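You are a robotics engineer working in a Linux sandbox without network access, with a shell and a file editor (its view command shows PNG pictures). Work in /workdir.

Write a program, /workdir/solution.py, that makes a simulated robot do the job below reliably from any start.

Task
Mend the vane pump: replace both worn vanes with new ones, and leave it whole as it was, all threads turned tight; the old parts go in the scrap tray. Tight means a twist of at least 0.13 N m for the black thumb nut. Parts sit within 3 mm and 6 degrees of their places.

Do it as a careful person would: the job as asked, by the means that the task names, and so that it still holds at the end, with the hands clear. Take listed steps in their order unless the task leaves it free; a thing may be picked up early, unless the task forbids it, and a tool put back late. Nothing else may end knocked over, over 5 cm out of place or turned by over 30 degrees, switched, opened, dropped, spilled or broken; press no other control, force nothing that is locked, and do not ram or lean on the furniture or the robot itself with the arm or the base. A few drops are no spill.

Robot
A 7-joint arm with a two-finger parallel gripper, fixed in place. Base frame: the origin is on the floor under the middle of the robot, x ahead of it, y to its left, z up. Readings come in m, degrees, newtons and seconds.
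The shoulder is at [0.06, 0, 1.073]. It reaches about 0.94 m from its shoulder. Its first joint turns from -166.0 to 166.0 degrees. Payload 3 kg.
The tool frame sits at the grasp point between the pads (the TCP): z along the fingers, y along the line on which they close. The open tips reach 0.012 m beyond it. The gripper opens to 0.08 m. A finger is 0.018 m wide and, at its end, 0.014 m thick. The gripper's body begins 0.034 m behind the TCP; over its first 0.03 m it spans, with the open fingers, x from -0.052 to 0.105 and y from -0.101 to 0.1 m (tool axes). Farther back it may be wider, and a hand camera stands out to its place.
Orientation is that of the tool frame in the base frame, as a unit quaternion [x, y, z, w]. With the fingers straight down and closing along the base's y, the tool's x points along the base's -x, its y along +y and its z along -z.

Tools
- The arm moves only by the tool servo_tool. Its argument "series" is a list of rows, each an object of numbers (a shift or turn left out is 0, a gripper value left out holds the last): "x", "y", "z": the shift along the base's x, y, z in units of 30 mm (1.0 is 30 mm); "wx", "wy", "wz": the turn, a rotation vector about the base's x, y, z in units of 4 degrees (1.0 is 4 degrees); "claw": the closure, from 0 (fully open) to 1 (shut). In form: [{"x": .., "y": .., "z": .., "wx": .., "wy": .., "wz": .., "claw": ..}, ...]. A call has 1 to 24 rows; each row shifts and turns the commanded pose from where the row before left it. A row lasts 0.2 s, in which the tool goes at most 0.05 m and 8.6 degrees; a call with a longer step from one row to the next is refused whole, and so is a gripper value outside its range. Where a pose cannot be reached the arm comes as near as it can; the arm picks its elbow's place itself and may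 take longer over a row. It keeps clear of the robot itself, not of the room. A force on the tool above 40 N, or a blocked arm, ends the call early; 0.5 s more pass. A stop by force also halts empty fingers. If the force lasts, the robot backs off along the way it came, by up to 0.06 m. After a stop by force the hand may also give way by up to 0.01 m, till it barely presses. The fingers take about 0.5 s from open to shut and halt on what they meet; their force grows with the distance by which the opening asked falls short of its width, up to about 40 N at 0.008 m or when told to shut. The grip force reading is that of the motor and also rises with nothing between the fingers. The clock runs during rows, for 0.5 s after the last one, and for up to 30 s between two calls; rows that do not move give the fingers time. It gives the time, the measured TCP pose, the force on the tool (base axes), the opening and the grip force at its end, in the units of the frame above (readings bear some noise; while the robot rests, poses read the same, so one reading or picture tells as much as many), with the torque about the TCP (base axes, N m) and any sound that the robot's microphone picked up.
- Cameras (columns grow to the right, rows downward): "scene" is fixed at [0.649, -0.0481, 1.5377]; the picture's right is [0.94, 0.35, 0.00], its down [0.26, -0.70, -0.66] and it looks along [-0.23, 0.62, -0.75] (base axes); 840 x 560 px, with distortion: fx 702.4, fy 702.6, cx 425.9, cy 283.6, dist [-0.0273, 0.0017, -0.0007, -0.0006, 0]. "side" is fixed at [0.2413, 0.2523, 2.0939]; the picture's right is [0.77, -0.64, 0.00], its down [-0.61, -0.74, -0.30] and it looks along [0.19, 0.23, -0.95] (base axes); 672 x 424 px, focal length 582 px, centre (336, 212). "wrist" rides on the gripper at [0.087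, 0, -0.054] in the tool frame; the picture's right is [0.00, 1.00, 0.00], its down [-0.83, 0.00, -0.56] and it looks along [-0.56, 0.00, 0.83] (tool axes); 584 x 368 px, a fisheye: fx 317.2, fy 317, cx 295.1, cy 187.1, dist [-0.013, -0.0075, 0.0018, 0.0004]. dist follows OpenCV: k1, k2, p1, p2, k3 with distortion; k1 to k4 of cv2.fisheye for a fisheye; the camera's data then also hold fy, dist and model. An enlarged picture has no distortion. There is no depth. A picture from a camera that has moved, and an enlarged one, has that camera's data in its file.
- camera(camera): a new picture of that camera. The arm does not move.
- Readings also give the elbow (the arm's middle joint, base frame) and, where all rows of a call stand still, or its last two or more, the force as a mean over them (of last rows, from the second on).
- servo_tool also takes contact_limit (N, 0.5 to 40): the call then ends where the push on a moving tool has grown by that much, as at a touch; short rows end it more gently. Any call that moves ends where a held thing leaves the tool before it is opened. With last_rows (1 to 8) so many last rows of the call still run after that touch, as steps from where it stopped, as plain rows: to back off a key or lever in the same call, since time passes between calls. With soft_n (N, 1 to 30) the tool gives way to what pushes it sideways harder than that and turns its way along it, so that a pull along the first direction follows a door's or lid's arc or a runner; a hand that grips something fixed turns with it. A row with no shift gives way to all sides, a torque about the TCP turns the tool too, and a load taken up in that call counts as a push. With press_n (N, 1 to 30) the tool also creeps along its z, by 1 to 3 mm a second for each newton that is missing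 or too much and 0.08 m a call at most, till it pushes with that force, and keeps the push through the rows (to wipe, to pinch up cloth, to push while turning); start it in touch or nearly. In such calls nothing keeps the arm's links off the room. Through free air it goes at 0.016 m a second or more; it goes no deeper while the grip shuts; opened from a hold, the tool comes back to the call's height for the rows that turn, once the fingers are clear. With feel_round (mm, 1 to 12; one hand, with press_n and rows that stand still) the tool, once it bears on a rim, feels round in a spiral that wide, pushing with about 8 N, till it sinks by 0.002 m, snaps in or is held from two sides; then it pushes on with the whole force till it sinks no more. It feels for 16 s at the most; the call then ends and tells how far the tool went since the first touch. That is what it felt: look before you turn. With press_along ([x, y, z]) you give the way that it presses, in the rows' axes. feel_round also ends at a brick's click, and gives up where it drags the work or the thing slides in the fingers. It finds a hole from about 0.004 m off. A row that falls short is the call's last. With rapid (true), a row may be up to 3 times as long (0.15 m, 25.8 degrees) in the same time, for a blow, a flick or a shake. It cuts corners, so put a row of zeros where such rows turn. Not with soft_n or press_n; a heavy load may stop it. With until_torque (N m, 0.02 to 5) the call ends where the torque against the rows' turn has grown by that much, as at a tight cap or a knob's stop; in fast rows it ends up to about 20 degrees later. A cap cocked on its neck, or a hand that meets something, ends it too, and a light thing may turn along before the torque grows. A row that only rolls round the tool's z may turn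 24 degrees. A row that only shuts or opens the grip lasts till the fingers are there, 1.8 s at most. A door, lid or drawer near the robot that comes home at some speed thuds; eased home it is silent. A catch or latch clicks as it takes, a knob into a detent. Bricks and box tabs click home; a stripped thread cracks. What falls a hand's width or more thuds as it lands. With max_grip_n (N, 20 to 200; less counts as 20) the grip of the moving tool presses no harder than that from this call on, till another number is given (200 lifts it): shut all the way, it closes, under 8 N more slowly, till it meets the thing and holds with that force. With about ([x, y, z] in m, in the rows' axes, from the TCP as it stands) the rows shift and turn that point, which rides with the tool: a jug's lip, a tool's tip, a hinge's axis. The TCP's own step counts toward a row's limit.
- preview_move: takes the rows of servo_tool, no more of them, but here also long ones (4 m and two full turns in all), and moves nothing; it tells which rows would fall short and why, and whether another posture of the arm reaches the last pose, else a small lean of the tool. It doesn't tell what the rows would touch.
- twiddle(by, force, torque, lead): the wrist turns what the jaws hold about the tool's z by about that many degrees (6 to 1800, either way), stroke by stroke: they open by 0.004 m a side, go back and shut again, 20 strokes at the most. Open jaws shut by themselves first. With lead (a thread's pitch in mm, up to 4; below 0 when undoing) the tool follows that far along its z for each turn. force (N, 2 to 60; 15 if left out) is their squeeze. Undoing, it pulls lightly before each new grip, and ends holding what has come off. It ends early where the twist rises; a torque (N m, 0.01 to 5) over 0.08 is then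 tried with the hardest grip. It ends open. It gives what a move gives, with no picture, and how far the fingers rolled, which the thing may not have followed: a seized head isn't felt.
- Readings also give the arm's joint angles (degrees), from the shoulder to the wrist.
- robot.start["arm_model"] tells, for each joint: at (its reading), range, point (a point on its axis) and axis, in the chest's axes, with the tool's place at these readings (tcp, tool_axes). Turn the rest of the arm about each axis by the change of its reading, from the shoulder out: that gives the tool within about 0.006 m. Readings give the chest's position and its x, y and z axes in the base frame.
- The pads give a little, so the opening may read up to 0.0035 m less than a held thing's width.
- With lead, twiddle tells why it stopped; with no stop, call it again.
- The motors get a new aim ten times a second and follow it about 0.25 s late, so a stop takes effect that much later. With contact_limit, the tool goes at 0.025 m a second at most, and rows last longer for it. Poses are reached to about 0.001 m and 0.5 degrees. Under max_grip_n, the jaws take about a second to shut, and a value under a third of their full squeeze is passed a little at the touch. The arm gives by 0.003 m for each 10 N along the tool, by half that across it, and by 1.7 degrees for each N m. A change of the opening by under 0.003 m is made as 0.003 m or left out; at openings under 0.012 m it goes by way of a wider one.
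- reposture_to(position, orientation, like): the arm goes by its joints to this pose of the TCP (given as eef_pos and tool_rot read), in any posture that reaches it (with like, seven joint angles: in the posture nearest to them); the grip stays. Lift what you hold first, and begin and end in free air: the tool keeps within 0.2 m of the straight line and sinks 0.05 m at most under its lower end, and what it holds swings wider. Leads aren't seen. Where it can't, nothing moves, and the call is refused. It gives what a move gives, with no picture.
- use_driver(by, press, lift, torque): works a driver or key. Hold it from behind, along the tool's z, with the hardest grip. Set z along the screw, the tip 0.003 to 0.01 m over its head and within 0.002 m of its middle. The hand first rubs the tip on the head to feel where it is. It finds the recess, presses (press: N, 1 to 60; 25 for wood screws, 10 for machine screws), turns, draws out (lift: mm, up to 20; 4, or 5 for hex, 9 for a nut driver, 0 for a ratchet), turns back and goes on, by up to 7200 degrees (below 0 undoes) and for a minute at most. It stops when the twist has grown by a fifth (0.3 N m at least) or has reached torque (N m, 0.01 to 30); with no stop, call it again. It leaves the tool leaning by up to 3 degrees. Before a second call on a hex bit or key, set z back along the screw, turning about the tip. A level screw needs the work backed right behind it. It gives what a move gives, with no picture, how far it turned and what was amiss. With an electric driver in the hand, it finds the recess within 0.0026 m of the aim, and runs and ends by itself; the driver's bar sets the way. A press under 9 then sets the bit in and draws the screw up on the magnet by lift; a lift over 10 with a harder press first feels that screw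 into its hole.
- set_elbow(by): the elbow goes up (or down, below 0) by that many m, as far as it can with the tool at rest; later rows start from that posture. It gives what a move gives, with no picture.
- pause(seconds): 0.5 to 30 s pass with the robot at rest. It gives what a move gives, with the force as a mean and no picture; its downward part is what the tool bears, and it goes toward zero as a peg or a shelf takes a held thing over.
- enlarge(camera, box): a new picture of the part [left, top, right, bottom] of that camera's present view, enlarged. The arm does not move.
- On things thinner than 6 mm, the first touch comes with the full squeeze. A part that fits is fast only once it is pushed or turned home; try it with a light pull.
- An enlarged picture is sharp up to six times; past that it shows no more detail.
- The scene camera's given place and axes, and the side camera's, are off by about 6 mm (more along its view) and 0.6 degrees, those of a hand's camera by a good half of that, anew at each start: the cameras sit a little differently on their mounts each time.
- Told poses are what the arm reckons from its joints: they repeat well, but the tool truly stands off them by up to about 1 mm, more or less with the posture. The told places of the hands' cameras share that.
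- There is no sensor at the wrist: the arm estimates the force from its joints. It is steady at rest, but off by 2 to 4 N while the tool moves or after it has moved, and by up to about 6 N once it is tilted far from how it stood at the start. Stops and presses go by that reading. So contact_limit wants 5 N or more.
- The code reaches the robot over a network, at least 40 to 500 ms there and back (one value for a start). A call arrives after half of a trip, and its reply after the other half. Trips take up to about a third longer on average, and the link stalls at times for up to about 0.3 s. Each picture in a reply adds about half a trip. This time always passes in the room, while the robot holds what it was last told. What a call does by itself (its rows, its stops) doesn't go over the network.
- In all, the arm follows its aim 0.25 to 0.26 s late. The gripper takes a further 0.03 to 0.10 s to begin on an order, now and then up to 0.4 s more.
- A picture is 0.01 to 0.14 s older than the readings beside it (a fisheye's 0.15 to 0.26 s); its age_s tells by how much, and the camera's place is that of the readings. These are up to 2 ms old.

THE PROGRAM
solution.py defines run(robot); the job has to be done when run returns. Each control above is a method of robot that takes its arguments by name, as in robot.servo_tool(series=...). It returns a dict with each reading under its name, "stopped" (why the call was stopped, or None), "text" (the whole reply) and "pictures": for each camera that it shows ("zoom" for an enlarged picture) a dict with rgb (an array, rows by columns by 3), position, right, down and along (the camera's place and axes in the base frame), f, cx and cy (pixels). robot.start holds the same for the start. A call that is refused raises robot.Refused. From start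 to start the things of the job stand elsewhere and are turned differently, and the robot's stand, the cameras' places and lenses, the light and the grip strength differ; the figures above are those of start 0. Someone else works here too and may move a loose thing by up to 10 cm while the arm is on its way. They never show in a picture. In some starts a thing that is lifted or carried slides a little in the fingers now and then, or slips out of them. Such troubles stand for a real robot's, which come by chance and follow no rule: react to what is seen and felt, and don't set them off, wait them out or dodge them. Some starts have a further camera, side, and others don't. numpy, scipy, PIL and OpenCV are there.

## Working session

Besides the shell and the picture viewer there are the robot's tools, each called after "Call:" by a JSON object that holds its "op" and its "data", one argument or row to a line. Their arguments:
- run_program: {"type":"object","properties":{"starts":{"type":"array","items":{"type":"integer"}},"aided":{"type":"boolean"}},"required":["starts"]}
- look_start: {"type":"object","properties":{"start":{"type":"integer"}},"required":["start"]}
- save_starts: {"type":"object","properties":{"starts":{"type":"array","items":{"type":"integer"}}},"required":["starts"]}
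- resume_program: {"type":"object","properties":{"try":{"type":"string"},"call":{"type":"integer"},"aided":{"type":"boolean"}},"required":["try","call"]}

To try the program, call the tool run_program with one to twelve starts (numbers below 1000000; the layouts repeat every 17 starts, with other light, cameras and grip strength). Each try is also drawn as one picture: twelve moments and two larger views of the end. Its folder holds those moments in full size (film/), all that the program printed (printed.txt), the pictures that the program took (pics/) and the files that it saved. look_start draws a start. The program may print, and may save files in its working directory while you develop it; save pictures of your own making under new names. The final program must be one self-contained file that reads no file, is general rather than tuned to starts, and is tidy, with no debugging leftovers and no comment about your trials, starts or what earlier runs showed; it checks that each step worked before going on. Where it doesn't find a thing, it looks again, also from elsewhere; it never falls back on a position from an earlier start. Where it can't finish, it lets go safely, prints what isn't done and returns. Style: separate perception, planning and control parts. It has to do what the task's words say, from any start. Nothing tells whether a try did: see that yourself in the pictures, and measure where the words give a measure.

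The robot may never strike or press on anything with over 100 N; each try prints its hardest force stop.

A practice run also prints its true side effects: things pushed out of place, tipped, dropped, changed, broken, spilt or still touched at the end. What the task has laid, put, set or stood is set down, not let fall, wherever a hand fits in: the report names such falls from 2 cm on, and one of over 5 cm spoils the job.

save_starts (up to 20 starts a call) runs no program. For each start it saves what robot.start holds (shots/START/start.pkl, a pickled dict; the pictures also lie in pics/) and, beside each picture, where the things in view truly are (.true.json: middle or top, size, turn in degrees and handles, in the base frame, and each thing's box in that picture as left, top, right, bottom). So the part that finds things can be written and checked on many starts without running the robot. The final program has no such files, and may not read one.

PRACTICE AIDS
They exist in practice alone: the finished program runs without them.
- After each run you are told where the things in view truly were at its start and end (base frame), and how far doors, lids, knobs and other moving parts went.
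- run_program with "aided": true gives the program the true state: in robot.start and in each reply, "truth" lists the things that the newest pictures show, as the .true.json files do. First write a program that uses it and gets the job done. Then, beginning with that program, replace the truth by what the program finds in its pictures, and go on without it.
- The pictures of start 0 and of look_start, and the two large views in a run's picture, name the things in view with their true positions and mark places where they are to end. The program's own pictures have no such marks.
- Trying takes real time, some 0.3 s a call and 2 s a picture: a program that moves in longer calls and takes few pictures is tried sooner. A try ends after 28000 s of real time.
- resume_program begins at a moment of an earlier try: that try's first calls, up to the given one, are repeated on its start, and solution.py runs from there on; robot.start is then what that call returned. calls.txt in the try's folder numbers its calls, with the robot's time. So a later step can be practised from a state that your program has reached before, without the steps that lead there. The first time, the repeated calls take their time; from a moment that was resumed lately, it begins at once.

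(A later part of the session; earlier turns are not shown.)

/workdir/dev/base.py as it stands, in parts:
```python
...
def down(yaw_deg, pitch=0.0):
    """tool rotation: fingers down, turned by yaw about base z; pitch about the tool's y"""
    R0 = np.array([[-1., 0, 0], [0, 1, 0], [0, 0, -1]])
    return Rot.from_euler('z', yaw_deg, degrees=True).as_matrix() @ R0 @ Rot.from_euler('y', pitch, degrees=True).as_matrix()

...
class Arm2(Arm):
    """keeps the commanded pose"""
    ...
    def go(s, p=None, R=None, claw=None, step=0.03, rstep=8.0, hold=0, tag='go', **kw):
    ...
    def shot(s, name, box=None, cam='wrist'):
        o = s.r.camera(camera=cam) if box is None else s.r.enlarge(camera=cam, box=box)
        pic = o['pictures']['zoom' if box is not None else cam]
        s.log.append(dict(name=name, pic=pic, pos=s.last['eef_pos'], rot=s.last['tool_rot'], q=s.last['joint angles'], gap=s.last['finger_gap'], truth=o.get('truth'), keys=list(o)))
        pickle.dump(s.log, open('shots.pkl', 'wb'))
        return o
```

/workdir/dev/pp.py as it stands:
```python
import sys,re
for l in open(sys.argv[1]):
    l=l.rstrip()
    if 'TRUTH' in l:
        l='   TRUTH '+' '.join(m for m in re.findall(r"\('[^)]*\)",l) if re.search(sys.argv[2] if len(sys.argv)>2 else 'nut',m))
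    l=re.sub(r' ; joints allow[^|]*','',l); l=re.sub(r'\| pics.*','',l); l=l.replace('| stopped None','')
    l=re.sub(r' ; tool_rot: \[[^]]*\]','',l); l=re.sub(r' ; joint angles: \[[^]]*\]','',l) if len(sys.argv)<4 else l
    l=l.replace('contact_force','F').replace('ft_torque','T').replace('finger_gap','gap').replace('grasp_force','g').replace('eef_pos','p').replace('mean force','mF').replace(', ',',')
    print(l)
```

View /workdir/tmp/a.png

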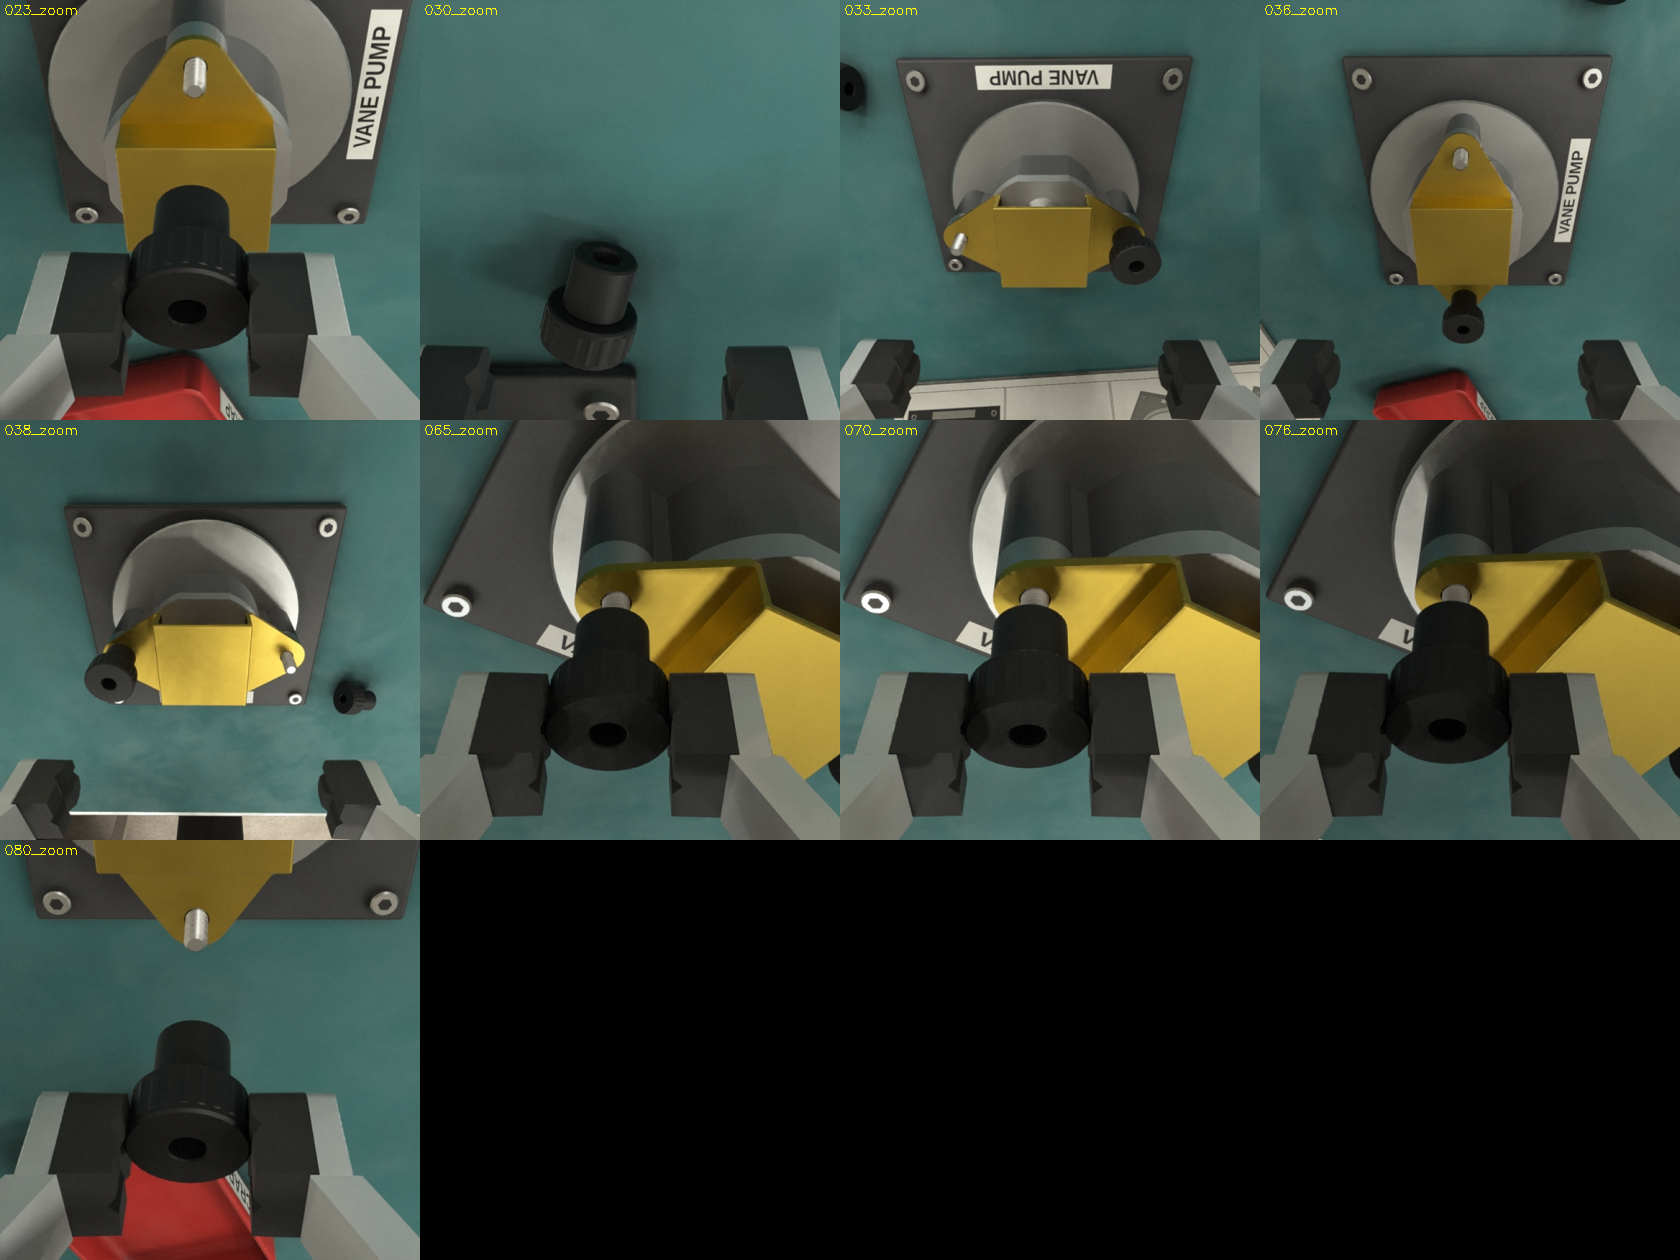

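```bash
cd /workdir; cat > dev/e4.py <<'EOF'
def run(robot):
    a = Arm2(robot)
    c = np.array([0.51265,0.51265,0.0]); u=np.array([.70711,-.70711,0]); v=np.array([.70711,.70711,0]); Z=np.array([0,0,1.])
    P = lambda U,V,z: c+u*U+v*V+Z*z
    R = down(135)
    def tr(o): print('   TRUTH', [(t['name'],t.get('centre'),t['yaw'],t.get('tilt'),t['size']) for t in o['truth']])
    a.go(P(-.042,-.16,.87)); a.go(P(-.042,-.16,.78))
    a.go(P(-.042,-.16,.755), contact_limit=6, step=0.003)
    a.go(claw=0.5, hold=2); a.go(a.p+Z*.03); tr(a.shot('nut_table',[195,100,395,300]))
    a.go(a.p+Z*.09)
    def views(name, U, V, z, box, yaws=(45,135,225)):
        for yaw in yaws:
            a.go(P(U,V,z), down(yaw), claw=0.0, hold=1)
            a.shot(f'{name}{yaw}',box)
        a.go(R=down(135))
    views('baffle',0,0,.85,[155,20,435,300],(45,135,225,270))
    def take(name, z, U, V, dz):
        a.go(P(0,0,.84), down(135), claw=0.0); a.go(P(0,0,z), step=.01, hold=1, contact_limit=8)
        a.go(claw=1.0, max_grip_n=30); a.shot(name+'_gripped',[155,70,435,350])
        a.go(P(0,0,z+.06), step=.004, contact_limit=12); tr(a.shot(name+'_hand',[155,70,435,350]))
        a.go(P(U,V,z+.06)); a.shot(name+'_hand2',[155,70,435,350]); a.go(P(U,V,z-dz+.01)); a.go(P(U,V,z-dz-.005),contact_limit=6, step=.003)
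        a.go(claw=0.0,hold=1); a.go(P(U,V,.85))
        views(name+'_table',U,V,.835 if name!='ring' else .84,[175,10,415,250],(45,135,225))
        a.go(P(U,V,.87))
    take('baffle',.8085,.06,-.165,.054)
    views('cover',0,0,.85,[155,20,435,300])
    take('cover',.7995,.19,-.165,.046)
    views('ring',0,0,.85,[155,20,435,300])
    take('ring',.778,.19,-.03,.016)
    views('rotor',0,0,.84,[155,20,435,300],(45,90,135,225))
    a.go(P(0,0,.825), down(45)); tr(a.shot('rotor_close',[225,110,365,250]))
    a.go(P(0,.07,.85), down(45)); a.shot('rotor_top',[225,0,365,140])
    a.go(P(0,0,.85), down(135))
EOF
cat dev/base.py dev/e4.py > solution.py
```

```text
(no output)
```

Call:
{"op": "resume_program", "data": {
  "try": "004_start3",
  "call": 52,
  "aided": true
}}

```text
start 3: the program ran to its end; ended at 444 s after 104 calls; force stops 7, the hardest at 62 N; side effects: none; picture: runs/005_start3/film.png
truly, at the start (base frame, m): stator ring middle [0.513, 0.513, 0.771], turned -45.0 degrees; end cover middle [0.513, 0.513, 0.795], turned -45.0 degrees; oil baffle middle [0.513, 0.513, 0.801], turned -45.0 degrees; new vane middle [0.756, 0.368, 0.759], turned -45.0 degrees; new vane middle [0.793, 0.332, 0.759], turned -45.0 degrees; black thumb nut middle [0.483, 0.542, 0.808], turned -45.0 degrees; black thumb nut middle [0.542, 0.483, 0.808], turned -45.0 degrees; scrap tray top [0.349, 0.715, 0.744], turned -24.0 degrees
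truly, at the end (base frame, m): stator ring middle [0.513, 0.513, 0.771], turned -45.0 degrees; end cover middle [0.513, 0.513, 0.795], turned -45.0 degrees; oil baffle middle [0.512, 0.513, 0.801], turned -45.0 degrees; new vane middle [0.756, 0.368, 0.759], turned -45.0 degrees; new vane middle [0.793, 0.332, 0.759], turned -45.0 degrees; black thumb nut middle [0.483, 0.542, 0.808], turned -60.0 degrees; black thumb nut middle [0.536, 0.393, 0.75], turned -168.0 degrees; scrap tray top [0.349, 0.715, 0.744], turned -24.0 degrees; vane pump leaflet middle [0.663, 0.759, 0.873], turned -39.0 degrees; scrap tray middle [0.349, 0.715, 0.752], turned -24.0 degrees
 8.9 37.7 97.1] deg [-1.77 -3.86 22.21]
go | t: 435.2 ; eef_pos: [0.5214, 0.5508, 0.9371] ; tool_rot: [0.979, -0.2, 0.0, 0.037] ; contact_force: [-2.1, -1.6, 0.4] ; ft_torque: [0.16, -0.07, -0.01] ; finger_gap: 0.08 ; grasp_force: 0.0 ; joint angles: [6.8, 74.0, 81.4, 73.7, -72.3, 90.8, -78.1] ; joints allow a turn about the tool's z of: [200.0, -130.0] ; stops so far: 7, the hardest at 62 N | stopped None | pics []
      err mm [ 8.7 38.1 97.1] deg [-3.94  1.63 21.9 ]
go | t: 438.2 ; eef_pos: [0.5216, 0.551, 0.9222] ; tool_rot: [-0.548, 0.836, 0.023, -0.027] ; contact_force: [-1.0, -1.1, 1.0] ; ft_torque: [0.17, 0.05, -0.18] ; finger_gap: 0.08 ; grasp_force: 0.1 ; joint angles: [4.2, 73.3, 78.5, 76.7, -66.9, 83.4, 10.9] ; joints allow a turn about the tool's z of: [110.0, -220.0] ; stops so far: 7, the hardest at 62 N | stopped None | pics []
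      err mm [ 8.9 38.3 97.2] deg [ 1.26  3.89 21.48]
   TRUTH [('stator ring', [0.513, 0.513, 0.771], -45.0, 0, [0.102, 0.059, 0.03]), ('end cover', [0.513, 0.513, 0.795], -45.0, 0, [0.102, 0.059, 0.018]), ('oil baffle', [0.512, 0.513, 0.801], -45.0, 0, [0.102, 0.046, 0.014]), ('new vane', [0.756, 0.368, 0.759], -45.0, 0, [0.017, 0.004, 0.029]), ('new vane', [0.793, 0.332, 0.759], -45.0, 0, [0.017, 0.004, 0.029]), ('black thumb nut', [0.483, 0.542, 0.808], -60.0, 0, [0.022, 0.022, 0.024]), ('black thumb nut', [0.536, 0.393, 0.75], -168.0, 76, [0.022, 0.022, 0.024]), ('scrap tray', None, -24.0, None, [0.124, 0.094]), ('vane pump leaflet', [0.663, 0.759, 0.873], -39.0, 0, [0.42, 0.193, 0.265]), ('scrap tray', [0.349, 0.715, 0.752], -24.0, 0, [0.13, 0.1, 0.025])]
go | t: 440.1 ; eef_pos: [0.5712, 0.5996, 0.9471] ; tool_rot: [-0.551, 0.834, 0.025, -0.026] ; contact_force: [-1.4, -0.6, 0.3] ; ft_torque: [0.08, -0.04, -0.04] ; finger_gap: 0.08 ; grasp_force: 0.1 ; joint angles: [26.2, 76.7, 73.9, 39.1, -65.3, 91.5, -3.4] ; joints allow a turn about the tool's z of: [120.0, -200.0] ; stops so far: 7, the hardest at 62 N | stopped None | pics []
      err mm [ 9.1 37.5 97.1] deg [ 1.52  3.87 21.89]
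go | t: 443.5 ; eef_pos: [0.5222, 0.5508, 0.9468] ; tool_rot: [0.979, -0.2, -0.001, 0.035] ; contact_force: [-1.3, -0.8, 1.5] ; ft_torque: [0.0, 0.1, 0.08] ; finger_gap: 0.08 ; grasp_force: 0.1 ; joint angles: [6.8, 73.4, 81.9, 73.3, -71.7, 91.3, -78.4] ; joints allow a turn about the tool's z of: [200.0, -130.0] ; stops so far: 7, the hardest at 62 N | stopped None | pics []
      err mm [ 9.5 38.1 96.8] deg [-3.69  1.65 21.9 ]
```

```bash
cd /workdir; python3 dev/pp.py runs/005_start3/printed.txt | head -32 | cut -c1-420; sed -n 40,60p runs/005_start3/calls.txt; cat runs/004_start3/calls.txt | tr '\n' ';'; ls runs/005_start3 runs/005_start3/pics | head -30
```

```text
go | t: 277.4 ; p: [0.507,0.5488,0.8296] ; F: [4.3,1.0,-0.6] ; T: [0.13,-0.11,-0.03] ; gap: 0.0 ; g: 0.0| stopped stopped in row 3: the force on the tool passed its limit at 55 N (the readings are from after the stop); the commanded pose is now the measured one 
go | t: 278.8 ; p: [0.5072,0.5468,0.8299] ; F: [3.6,-2.1,-0.1] ; T: [0.08,0.09,0.0] ; gap: 0.0 ; g: 0.0| stopped stopped in row 2: the force on the tool passed its limit at 57 N (the readings are from after the stop); the commanded pose is now the measured one 
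go | t: 279.9 ; p: [0.5073,0.5475,0.83] ; F: [2.7,-0.2,0.5] ; T: [0.25,0.09,-0.05] ; gap: 0.0 ; g: 0.1| stopped stopped in row 3: the force on the tool changed by as much as was asked; the commanded pose now lies on the row's line,as far along as the tool got 
go | t: 280.9 ; p: [0.5215,0.5514,0.8319] ; F: [-0.3,-2.7,0.2] ; mF: [10.71,7.6,-1.57] ; T: [0.21,0.11,0.01] ; gap: 0.0261 ; g: 0.1| stopped stopped in row 1: the force on the tool passed its limit at 49 N (the readings are from after the stop); the commanded pose is now the measured one 
go | t: 282.0 ; p: [0.5216,0.5513,0.8626] ; F: [-0.4,0.5,0.3] ; T: [-0.18,-0.03,-0.16] ; gap: 0.0212 ; g: 0.1 
      err mm [ 0.1 -0.1  0.7] deg [-0.3  -0.21  0.15]
   TRUTH ('black thumb nut',[0.483,0.542,0.808],-60.0,0,[0.022,0.022,0.024]) ('black thumb nut',[0.536,0.393,0.75],-168.0,76,[0.022,0.022,0.024])
go | t: 283.5 ; p: [0.5208,0.552,0.9529] ; F: [0.1,-1.2,0.4] ; T: [0.13,-0.02,-0.1] ; gap: 0.0212 ; g: 0.1 
      err mm [-0.7  0.6  1. ] deg [-0.23 -0.12  0.15]
go | t: 284.8 ; p: [0.5211,0.5494,0.9485] ; F: [-1.2,-1.3,2.4] ; T: [0.08,-0.11,0.04] ; gap: 0.08 ; g: 0.1 ; out of reach,approached as far as the arm can: row 1 (row 1: joint 7 at its end (1 is at the shoulder); short by 0.003 m and 3.0 degrees) 
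      err mm [ 8.4 36.7 98.5] deg [ 4.8100e+00  8.0000e-02 -1.1315e+02]
go | t: 285.9 ; p: [0.5211,0.5494,0.9486] ; F: [-1.2,-1.4,2.5] ; T: [0.08,-0.13,0.03] ; gap: 0.08 ; g: 0.0 ; out of reach,approached as far as the arm can: row 1 (row 1: joint 7 at its end (1 is at the shoulder); short by 0.0 m and 7.0 degrees) 
      err mm [ 8.4 36.7 98.6] deg [ -3.8   -4.15 156.71]
go | t: 287.0 ; p: [0.5211,0.5494,0.9486] ; F: [-1.3,-1.4,2.4] ; T: [0.09,-0.12,0.02] ; gap: 0.08 ; g: 0.1 ; out of reach,approached as far as the arm can: row 1 (row 1: joint 7 at its end (1 is at the shoulder); short by 0.0 m and 7.0 degrees) 
      err mm [ 8.4 36.7 98.6] deg [ 0.19 -4.26 66.76]
go | t: 288.0 ; p: [0.5211,0.5494,0.9486] ; F: [-1.3,-1.4,2.4] ; T: [0.08,-0.11,0.04] ; gap: 0.08 ; g: 0.0 ; out of reach,approached as far as the arm can: row 1 (row 1: joint 7 at its end (1 is at the shoulder); short by 0.0 m and 7.0 degrees) 
      err mm [ 8.4 36.7 98.6] deg [ 1.71 -3.67 21.78]
go | t: 292.3 ; p: [0.521,0.5493,0.9481] ; F: [-0.9,-1.2,1.8] ; T: [0.22,-0.05,0.02] ; gap: 0.08 ; g: 0.1 
      err mm [ 8.3 36.6 98.1] deg [-3.82  1.33 21.9 ]
go | t: 293.1 ; p: [0.521,0.5496,0.9383] ; F: [-0.3,0.7,1.1] ; T: [0.03,0.09,0.07] ; gap: 0.08 ; g: 0.0 
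      err mm [ 8.3 36.9 98.3] deg [-3.82  1.33 22.01]
go | t: 295.3 ; p: [0.5208,0.5498,0.9063] ; F: [-1.4,-0.9,1.6] ; T: [0.22,-0.05,-0.09] ; gap: 0.08 ; g: 0.1 
      err mm [ 8.1 37.1 97.8] deg [-3.82  1.33 22.15]
go | t: 298.1 ; p: [0.521,0.5497,0.9064] ; F: [-1.2,-0.9,1.7] ; mF: [-1.22,-0.95,1.63] ; T: [0.22,-0.05,-0.1] ; gap: 0.0 ; g: 21.9 
      err mm [ 8.3 37.  97.9] deg [-3.82  1.33 22.15]
go | t: 302.2 ; p: [0.5213,0.5491,0.9675] ; F: [0.3,-0.8,1.7] ; T: [0.15,0.08,-0.13] ; gap: 0.0 ; g: 22.1 
      err mm [ 8.6 36.4 99. ] deg [-3.82  1.33 22.15]
   TRUTH ('black thumb nut',[0.483,0.542,0.808],-60.0,0,[0.022,0.022,0.024]) ('black thumb nut',[0.536,0.393,0.75],-168.0,76,[0.022,0.022,0.024])
go | t: 304.3 ; p: [0.4464,0.3899,0.9674] ; F: [-1.3,-1.0,1.7] ; T: [0.03,0.01,-0.06] ; gap: 0.0 ; g: 22.4 
      err mm [ 8.  36.3 98.9] deg [-3.75  1.18 22.15]
go | t: 306.0 ; p: [0.4462,0.391,0.8629] ; F: [-1.1,-2.6,0.9] ; T: [0.28,-0.19,-0.13] ; gap: 0.0 ; g: 22.7 
      err mm [ 7.8 37.4 98.4] deg [-3.82  1.33 22.15]
40 236.0 s servo_tool
41 238.8 s servo_tool
42 241.9 s servo_tool
43 245.7 s servo_tool
44 249.0 s servo_tool
45 253.2 s servo_tool
46 256.2 s servo_tool
47 260.2 s servo_tool
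48 263.4 s servo_tool
49 267.1 s servo_tool
50 270.4 s servo_tool
51 274.4 s servo_tool
52 275.8 s servo_tool
53 277.4 s servo_tool
54 278.8 s servo_tool
55 279.9 s servo_tool
56 280.9 s servo_tool
57 282.0 s servo_tool
58 282.1 s enlarge
59 283.5 s servo_tool
60 284.8 s servo_tool
1 4.4 s servo_tool;2 4.5 s enlarge;3 4.8 s enlarge;4 6.9 s servo_tool;5 7.1 s enlarge;6 9.0 s servo_tool;7 9.1 s enlarge;8 10.9 s servo_tool;9 11.0 s enlarge;10 11.2 s enlarge;11 73.2 s twiddle;12 73.4 s enlarge;13 144.0 s twiddle;14 144.1 s enlarge;15 186.8 s twiddle;16 188.5 s servo_tool;17 191.9 s reposture_to;18 192.0 s enlarge;19 193.7 s servo_tool;20 195.1 s servo_tool;21 197.2 s servo_tool;22 198.6 s servo_tool;23 199.6 s servo_tool;24 199.8 s enlarge;25 201.1 s servo_tool;26 204.6 s servo_tool;27 204.7 s enlarge;28 208.2 s servo_tool;29 208.4 s enlarge;30 211.9 s servo_tool;31 212.1 s enlarge;32 215.4 s servo_tool;33 217.0 s servo_tool;34 218.7 s servo_tool;35 222.3 s servo_tool;36 225.4 s servo_tool;37 228.6 s servo_tool;38 231.7 s servo_tool;39 235.1 s servo_tool;40 238.3 s servo_tool;41 241.9 s servo_tool;42 245.0 s servo_tool;43 248.2 s servo_tool;44 251.7 s servo_tool;45 255.2 s servo_tool;46 258.6 s servo_tool;47 261.9 s servo_tool;48 265.3 s servo_tool;49 268.6 s servo_tool;50 272.1 s servo_tool;51 275.3 s servo_tool;52 276.8 s servo_tool;53 276.9 s enlarge;54 278.0 s servo_tool;55 281.1 s servo_tool;56 284.5 s servo_tool;57 286.0 s servo_tool;58 286.1 s enlarge;59 287.3 s servo_tool;60 290.1 s servo_tool;61 293.6 s servo_tool;62 295.2 s servo_tool;63 295.3 s enlarge;64 296.5 s servo_tool;65 298.7 s servo_tool;66 302.6 s servo_tool;67 302.7 s enlarge;runs/005_start3:
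calls.txt
film
film.png
pics
printed.txt
shots.pkl
solution.py

runs/005_start3/pics:
072_zoom.json
072_zoom.png
075_zoom.json
075_zoom.png
077_zoom.json
077_zoom.png
079_zoom.json
079_zoom.png
081_zoom.json
081_zoom.png
087_zoom.json
087_zoom.png
089_zoom.json
089_zoom.png
091_zoom.json
091_zoom.png
098_zoom.json
098_zoom.png
100_zoom.json
100_zoom.png
```

View /workdir/runs/005_start3/film.png

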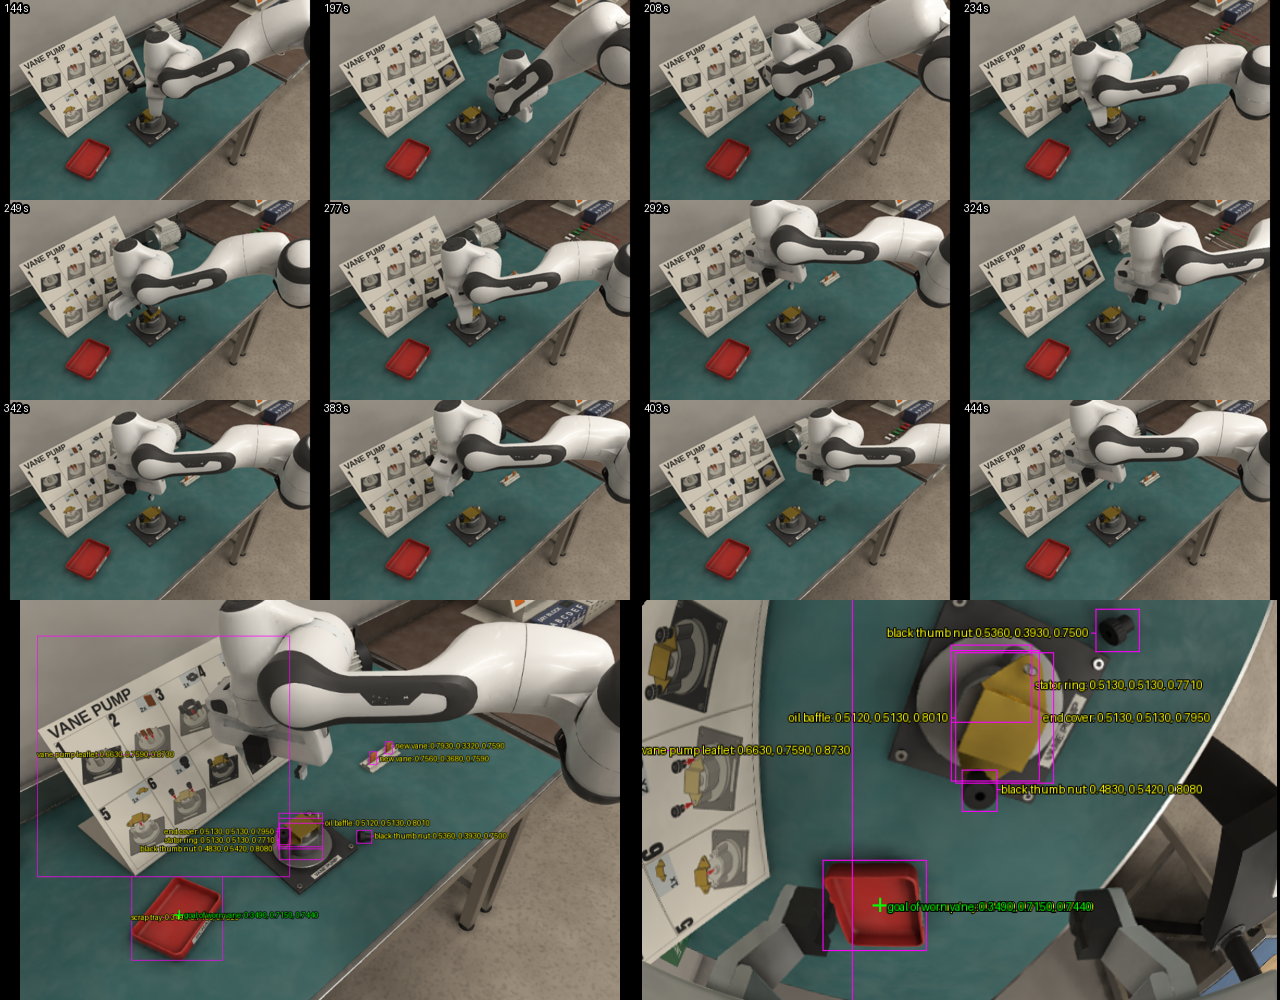

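```bash
cd /workdir; cat > dev/base.py <<'EOF'
import numpy as np, cv2, pickle, time, os, re
from scipy.spatial.transform import Rotation as Rot
Z=np.array([0,0,1.])
def down(yaw_deg, pitch=0.0):
    R0 = np.array([[-1., 0, 0], [0, 1, 0], [0, 0, -1]])
    return Rot.from_euler('z', yaw_deg, degrees=True).as_matrix() @ R0 @ Rot.from_euler('y', pitch, degrees=True).as_matrix()
class Abort(Exception): pass
class Arm:
    def __init__(s, robot):
        s.r = robot; s.last = robot.start; s.log=[]
    @property
    def p(s): return np.array(s.last['eef_pos'])
    @property
    def R(s): return Rot.from_quat(s.last['tool_rot']).as_matrix()
    def note(s, o, tag=''):
        s.last = o
        extra=[l for l in o['text'].split('\n') if not l.startswith(('t:','chest','elbow','eef','tool_rot','contact_f','mean f','ft_t','finger_gap','grasp_f','joint'))]
        print(f"{tag:8s} t={o['t']} p={o['eef_pos']} F={o.get('mean force',o['contact_force'])} T={o['ft_torque']} gap={o['finger_gap']} g={o['grasp_force']} q={[int(x) for x in o['joint angles']]}", extra or '', o['stopped'] or '')
        return o
    def go(s, p=None, R=None, claw=None, step=0.03, rstep=8.0, hold=0, tag='go', ok=False, **kw):
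        d = np.zeros(3) if p is None else np.array(p, float)-s.p
        w = np.zeros(3) if R is None else Rot.from_matrix(R @ s.R.T).as_rotvec(degrees=True)
        n = max(1, int(np.ceil(max(np.linalg.norm(d) / step, np.linalg.norm(w) / rstep))))
        rows = []
        for i in range(n):
            row = dict(x=d[0] / n / .03, y=d[1] / n / .03, z=d[2] / n / .03, wx=w[0] / n / 4, wy=w[1] / n / 4, wz=w[2] / n / 4)
            row = {k: float(v) for k, v in row.items()}
            if claw is not None: row['claw'] = claw
            rows.append(row)
        rows += [dict(x=0.)] * hold
        while rows:
            o = s.note(s.r.servo_tool(series=rows[:24], **kw), tag); rows = rows[24:]
            if o['stopped']:
                if ok: return o
                raise Abort(o['stopped'])
        return o
    def settle(s,p,R,tol=.00025,n=5):
        for k in range(n):
            e=s.p-p; er=Rot.from_matrix(s.R@R.T).as_rotvec(degrees=True)
            print('      err mm', np.round(e * 1e3, 1), 'deg', np.round(er, 2))
            if np.linalg.norm(e[:2])<tol and abs(e[2])<.0006 and np.linalg.norm(er)<.3: return
            s.go(p,R,tag='settle')
    def rp(s, p, R, like=None):
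        kw = {} if like is None else dict(like=[float(x) for x in like])
        return s.note(s.r.reposture_to(position=[float(x) for x in p], orientation=[float(x) for x in Rot.from_matrix(R).as_quat()], **kw), 'repost')
    def shot(s, name, box=None, cam='wrist'):
        o = s.r.camera(camera=cam) if box is None else s.r.enlarge(camera=cam, box=box)
        pic = o['pictures']['zoom' if box is not None else cam]
        s.log.append(dict(name=name, pic=pic, pos=s.last['eef_pos'], rot=s.last['tool_rot'], q=s.last['joint angles'], gap=s.last['finger_gap'], truth=o.get('truth'), keys=list(o)))
        pickle.dump(s.log, open('shots.pkl', 'wb'))
        return o
EOF
cat > dev/e4.py <<'EOF'
def run(robot):
    try: job(robot)
    except Abort as e: print('ABORT',e)
def job(robot):
    a = Arm(robot)
    u=np.array([.70711,-.70711,0]); v=np.array([.70711,.70711,0])
    c=np.array([t for t in robot.start['truth'] if t['name']=='oil baffle'][0]['centre'])
    c=u*round(c@u/.025)*.025+v*round(c@v/.025)*.025; print(c)
    P = lambda U,V,z: c+u*U+v*V+Z*z
    R = down(135)
    def tr(o,pat='.'): print('   TRUTH', [(t['name'],t.get('centre'),t['yaw'],t.get('tilt'),t['size']) for t in o['truth'] if re.search(pat,t['name'])])
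    def views(name, U, V, z, box, yaws=(45,135,225)):
        for yaw in yaws:
            a.go(P(U,V,z), down(yaw), claw=0.0, hold=1)
            a.shot(f'{name}{yaw}',box)
        a.go(R=down(135))
    a.go(P(0,0,.97), down(90))
    views('whole',0,0,.88,[135,0,455,320])
    for U,pu,pv in ((.042,-.02,-.16),(-.042,-.09,-.16)):
        a.go(P(U,0,.86), down(135), claw=0.6)
        a.go(P(U,0,.8225), down(135), step=.01); a.settle(P(U,0,.8225), down(135))
        def roll(deg, dz=0, per=24):
            n=int(np.ceil(abs(deg)/per)); return [dict(wz=deg/n/4, z=dz/n/.03) for _ in range(n)]
        a.note(robot.servo_tool(series=roll(-132)),'roll')
        z=.8225
        for k in range(9):
            rows=([dict(claw=.62)]+roll(-264, z-a.p[2]) if k else [])+[dict(claw=1.0)]+roll(264,.00073)
            o=a.note(robot.servo_tool(series=rows,max_grip_n=25),'stroke'); z+=.00073
            if o['stopped']: raise Abort('stroke')
        a.go(a.p+Z*0.04, step=0.004, contact_limit=10)
        a.go(P(U,0,.86),down(135)); tr(a.shot('nut_in_hand',[195,140,395,340]),'nut')
        o=a.go(P(pu,pv,.86),down(135),ok=True)
        if not o['stopped']:
            a.go(P(pu,pv,.77)); a.go(P(pu,pv,.755), contact_limit=6, step=0.003, ok=True)
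            a.go(claw=0.5, hold=2); a.go(a.p+Z*.03); tr(a.shot('nut_table',[195,100,395,300]),'nut')
        a.go(P(pu,pv,.87))
    views('baffle',0,0,.85,[155,20,435,300],(45,135,225))
    def take(name, z, U, V, dz):
        a.go(P(0,0,.84), down(135), claw=0.0); a.go(P(0,0,z), down(135), step=.01, contact_limit=8); a.settle(P(0,0,z), down(135))
        a.go(claw=1.0, max_grip_n=30); a.shot(name+'_gripped',[155,70,435,350])
        a.go(a.p+Z*(.85-z), step=.004, contact_limit=12); tr(a.shot(name+'_hand',[155,70,435,350]),name)
        a.go(P(U,V,.85)); a.shot(name+'_hand2',[155,70,435,350]); a.go(P(U,V,z-dz+.01)); a.go(P(U,V,z-dz-.005),contact_limit=6, step=.003,ok=True)
        a.go(claw=0.0,hold=1); a.go(P(U,V,.85))
        views(name+'_table',U,V,.835 if name!='ring' else .84,[175,10,415,250],(45,135,225))
        tr(a.log[-1],name)
        a.go(P(U,V,.87))
    take('baffle',.8085,.07,-.165,.054)
    views('cover',0,0,.85,[155,20,435,300])
    take('cover',.7995,.20,-.165,.046)
    views('ring',0,0,.85,[155,20,435,300])
    take('ring',.778,.19,-.05,.016)
    views('rotor',0,0,.84,[155,20,435,300],(45,90,135,225))
    a.go(P(0,0,.825), down(45)); tr(a.shot('rotor_close',[225,110,365,250]),'vane')
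    a.go(P(0,.05,.85), down(45)); a.shot('rotor_top',[225,0,365,140])
    a.go(P(0,0,.85), down(135))
EOF
cat dev/base.py dev/e4.py > solution.py
```

```text
(no output)
```

Call:
{"op": "run_program", "data": {
  "starts": [0,9],
  "aided": true
}}

```text
start 0: the program ran to its end; ended at 382 s after 163 calls; force stops 0; side effects: none; picture: runs/006_start0/film.png
truly, at the start (base frame, m): stator ring middle [0.477, 0.548, 0.771], turned -45.0 degrees; end cover middle [0.477, 0.548, 0.795], turned -45.0 degrees; oil baffle middle [0.477, 0.548, 0.801], turned -45.0 degrees; new vane middle [0.72, 0.404, 0.759], turned -45.0 degrees; new vane middle [0.757, 0.367, 0.759], turned -45.0 degrees; black thumb nut middle [0.447, 0.578, 0.808], turned -45.0 degrees; black thumb nut middle [0.507, 0.518, 0.808], turned -45.0 degrees; scrap tray top [0.322, 0.787, 0.744], turned -13.0 degrees
truly, at the end (base frame, m): stator ring middle [0.577, 0.378, 0.755], turned -45.0 degrees; end cover middle [0.502, 0.29, 0.749], turned -45.0 degrees; oil baffle middle [0.41, 0.383, 0.747], turned -45.0 degrees; new vane middle [0.72, 0.404, 0.759], turned -45.0 degrees; new vane middle [0.757, 0.367, 0.759], turned -45.0 degrees; black thumb nut middle [0.301, 0.498, 0.752], turned 44.0 degrees; black thumb nut middle [0.35, 0.449, 0.752], turned 39.0 degrees; worn vane middle [0.46, 0.549, 0.771], turned -45.0 degrees; worn vane middle [0.478, 0.531, 0.771], turned -45.0 degrees; scrap tray top [0.322, 0.787, 0.744], turned -13.0 degrees; scrap tray middle [0.322, 0.787, 0.752], turned -13.0 degrees; vane pump leaflet middle [0.627, 0.842, 0.873], turned -44.0 degrees
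got
go       t=337.9 p=[0.5766, 0.378, 0.7619] F=[-0.08, 0.55, -0.49] T=[-0.02, 0.07, 0.22] gap=0.0801 g=0.1 q=[14, 46, 22, 103, -28, 35, -81]  
go       t=339.4 p=[0.5762, 0.378, 0.8498] F=[-0.9, 0.5, 0.2] T=[-0.01, 0.03, 0.05] gap=0.0801 g=0.1 q=[10, 36, 27, 106, -23, 43, -83]  
go       t=342.8 p=[0.5765, 0.3785, 0.8407] F=[-0.6, 0.2, 0.2] T=[0.09, 0.01, 0.2] gap=0.0801 g=0.2 q=[26, 34, 10, 106, -9, 39, -3]  
go       t=346.8 p=[0.5763, 0.3785, 0.8395] F=[-0.3, 1.1, 0.4] T=[-0.12, 0.14, 0.16] gap=0.0801 g=0.2 q=[10, 37, 27, 105, -24, 42, -83]  
go       t=350.8 p=[0.5761, 0.3784, 0.8397] F=[-0.8, 0.7, -0.8] T=[0.02, 0.01, 0.23] gap=0.0801 g=0.1 q=[-2, 43, 42, 104, -39, 47, -164]  
go       t=354.6 p=[0.5764, 0.3783, 0.8394] F=[-0.9, 0.1, 0.7] T=[0.1, 0.08, 0.2] gap=0.0801 g=0.0 q=[10, 37, 27, 105, -24, 42, -83]  
   TRUTH [('stator ring', [0.577, 0.378, 0.755], -45.0, 0, [0.102, 0.059, 0.03])]
go       t=355.8 p=[0.576, 0.3786, 0.8699] F=[-0.8, 1.1, -0.8] T=[-0.06, 0.03, 0.2] gap=0.0801 g=0.1 q=[9, 34, 29, 106, -22, 45, -84]  
go       t=359.3 p=[0.4772, 0.5472, 0.8401] F=[-0.7, 0.2, -0.7] T=[0.1, 0.05, 0.18] gap=0.0801 g=0.1 q=[41, 41, 12, 93, -11, 45, 14]  
go       t=362.1 p=[0.4775, 0.5484, 0.8399] F=[-1.1, 0.5, 0.2] T=[-0.01, 0.15, 0.26] gap=0.0801 g=0.1 q=[35, 43, 20, 92, -19, 47, -26]  
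go       t=364.9 p=[0.4781, 0.5477, 0.8399] F=[-0.8, 0.4, -1.1] T=[0.0, 0.01, 0.16] gap=0.0801 g=0.1 q=[28, 45, 28, 92, -27, 49, -67]  
go       t=368.9 p=[0.4764, 0.5478, 0.8401] F=[0.0, 0.1, -0.8] T=[0.01, 0.05, 0.12] gap=0.0801 g=0.0 q=[17, 51, 43, 91, -41, 54, -149]  
go       t=372.8 p=[0.4766, 0.5482, 0.8397] F=[-1.4, 0.5, 0.7] T=[0.06, -0.1, 0.23] gap=0.0801 g=0.1 q=[29, 45, 28, 92, -26, 48, -66]  
go       t=376.0 p=[0.4777, 0.5474, 0.8253] F=[-0.8, 0.8, 0.6] T=[0.0, 0.11, 0.13] gap=0.0801 g=0.0 q=[42, 43, 11, 93, -11, 45, 14]  
   TRUTH [('new vane', [0.72, 0.404, 0.759], -45.0, 0, [0.017, 0.004, 0.029]), ('new vane', [0.757, 0.367, 0.759], -45.0, 0, [0.017, 0.004, 0.029]), ('worn vane', [0.46, 0.549, 0.771], -45.0, 0, [0.017, 0.004, 0.029]), ('worn vane', [0.478, 0.531, 0.771], -45.0, 0, [0.017, 0.004, 0.029]), ('vane pump leaflet', [0.627, 0.842, 0.873], -44.0, 0, [0.42, 0.193, 0.265])]
go       t=377.8 p=[0.512, 0.5838, 0.8499] F=[-0.5, 0.9, -0.2] T=[-0.04, 0.04, 0.22] gap=0.0801 g=0.0 q=[43, 49, 11, 77, -11, 54, 12]  
go       t=381.6 p=[0.4776, 0.5479, 0.8499] F=[0.5, 0.8, 0.0] T=[0.16, 0.16, 0.11] gap=0.0801 g=0.0 q=[28, 44, 28, 93, -25, 49, -67]

start 9: the program ran to its end; ended at 357 s after 166 calls; force stops 0; side effects: none; picture: runs/006_start9/film.png
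truly, at the start (base frame, m): stator ring middle [0.407, 0.407, 0.771], turned -45.0 degrees; end cover middle [0.407, 0.407, 0.795], turned -45.0 degrees; oil baffle middle [0.407, 0.407, 0.801], turned -45.0 degrees; new vane middle [0.65, 0.262, 0.759], turned -45.0 degrees; new vane middle [0.687, 0.226, 0.759], turned -45.0 degrees; black thumb nut middle [0.377, 0.436, 0.808], turned -45.0 degrees; black thumb nut middle [0.436, 0.377, 0.808], turned -45.0 degrees; scrap tray top [0.243, 0.698, 0.744], turned -62.0 degrees; scrap tray middle [0.243, 0.698, 0.752], turned -62.0 degrees
truly, at the end (base frame, m): stator ring middle [0.507, 0.237, 0.755], turned -45.0 degrees; end cover middle [0.432, 0.149, 0.749], turned -45.0 degrees; oil baffle middle [0.34, 0.24, 0.747], turned -45.0 degrees; new vane middle [0.65, 0.262, 0.759], turned -45.0 degrees; new vane middle [0.687, 0.226, 0.759], turned -45.0 degrees; black thumb nut middle [0.23, 0.358, 0.752], turned 41.0 degrees; black thumb nut middle [0.28, 0.308, 0.752], turned 31.0 degrees; worn vane middle [0.389, 0.408, 0.771], turned -45.0 degrees; worn vane middle [0.408, 0.389, 0.771], turned -45.0 degrees; scrap tray top [0.243, 0.698, 0.744], turned -62.0 degrees; vane pump leaflet middle [0.574, 0.674, 0.873], turned -50.0 degrees; scrap tray middle [0.243, 0.698, 0.752], turned -62.0 degrees
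 0.7622] F=[0.06, -0.49, 0.36] T=[-0.04, 0.0, -0.09] gap=0.08 g=0.1 q=[-107, -38, 141, 129, 53, 28, -143]  
go       t=318.5 p=[0.5051, 0.2376, 0.8499] F=[0.4, 1.0, 0.1] T=[0.01, 0.01, -0.1] gap=0.08 g=0.0 q=[-94, -27, 125, 134, 39, 35, -134]  
go       t=321.8 p=[0.5056, 0.2363, 0.8406] F=[0.3, -0.2, 0.6] T=[0.22, 0.07, -0.03] gap=0.08 g=0.0 q=[-84, -39, 115, 132, 56, 43, -54]  
go       t=325.4 p=[0.505, 0.2359, 0.8392] F=[-0.7, -1.6, 0.5] T=[0.16, 0.04, -0.03] gap=0.08 g=0.0 q=[-96, -28, 127, 134, 41, 34, -136]  
go       t=329.0 p=[0.5056, 0.2374, 0.8406] F=[-0.2, 1.6, 2.1] T=[-0.1, 0.1, -0.26] gap=0.08 g=0.0 q=[-124, -18, 154, 135, 16, 28, -208]  
go       t=332.5 p=[0.5055, 0.2369, 0.8405] F=[0.2, -1.2, 0.0] T=[0.28, 0.14, -0.01] gap=0.08 g=0.0 q=[-104, -24, 135, 134, 33, 32, -130]  
   TRUTH [('stator ring', [0.507, 0.237, 0.755], -45.0, 0, [0.102, 0.059, 0.03])]
go       t=333.4 p=[0.5051, 0.2371, 0.8694] F=[0.4, -0.6, 0.0] T=[0.16, -0.01, 0.04] gap=0.08 g=0.1 q=[-100, -20, 130, 135, 27, 34, -126]  
go       t=336.7 p=[0.4069, 0.4065, 0.8412] F=[0.9, -0.2, 1.2] T=[0.12, 0.13, -0.08] gap=0.08 g=0.1 q=[-72, -36, 123, 127, 48, 41, -27]  
go       t=339.1 p=[0.4063, 0.407, 0.8399] F=[0.1, -0.6, 1.3] T=[0.21, -0.05, 0.03] gap=0.08 g=0.0 q=[-79, -31, 131, 128, 40, 37, -67]  
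go       t=341.5 p=[0.4062, 0.4059, 0.8404] F=[2.9, -1.6, 0.3] T=[0.18, 0.29, -0.02] gap=0.08 g=0.1 q=[-87, -27, 139, 129, 32, 34, -107]  
go       t=345.1 p=[0.4066, 0.4069, 0.8399] F=[-0.7, -0.1, 1.3] T=[-0.03, -0.02, -0.16] gap=0.08 g=0.0 q=[-96, -24, 148, 129, 23, 31, -192]  
go       t=348.6 p=[0.4061, 0.4072, 0.8399] F=[-0.6, -1.9, 0.8] T=[0.4, 0.0, -0.13] gap=0.08 g=0.1 q=[-81, -30, 133, 128, 38, 36, -111]  
go       t=351.7 p=[0.4059, 0.4059, 0.8257] F=[1.6, -0.3, 3.1] T=[0.14, 0.18, 0.11] gap=0.08 g=0.0 q=[-70, -41, 122, 126, 55, 43, -32]  
   TRUTH [('new vane', [0.65, 0.262, 0.759], -45.0, 0, [0.017, 0.004, 0.029]), ('new vane', [0.687, 0.226, 0.759], -45.0, 0, [0.017, 0.004, 0.029]), ('worn vane', [0.389, 0.408, 0.771], -45.0, 0, [0.017, 0.004, 0.029]), ('worn vane', [0.408, 0.389, 0.771], -45.0, 0, [0.017, 0.004, 0.029]), ('vane pump leaflet', [0.574, 0.674, 0.873], -50.0, 0, [0.42, 0.193, 0.265])]
go       t=353.1 p=[0.4429, 0.4414, 0.8499] F=[1.2, -0.8, -1.4] T=[0.27, 0.16, -0.03] gap=0.08 g=0.2 q=[-75, -45, 121, 116, 52, 50, -28]  
go       t=356.6 p=[0.4062, 0.4073, 0.8497] F=[0.2, 0.6, 0.5] T=[-0.05, 0.0, -0.09] gap=0.08 g=0.2 q=[-80, -29, 131, 128, 36, 37, -111]
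```

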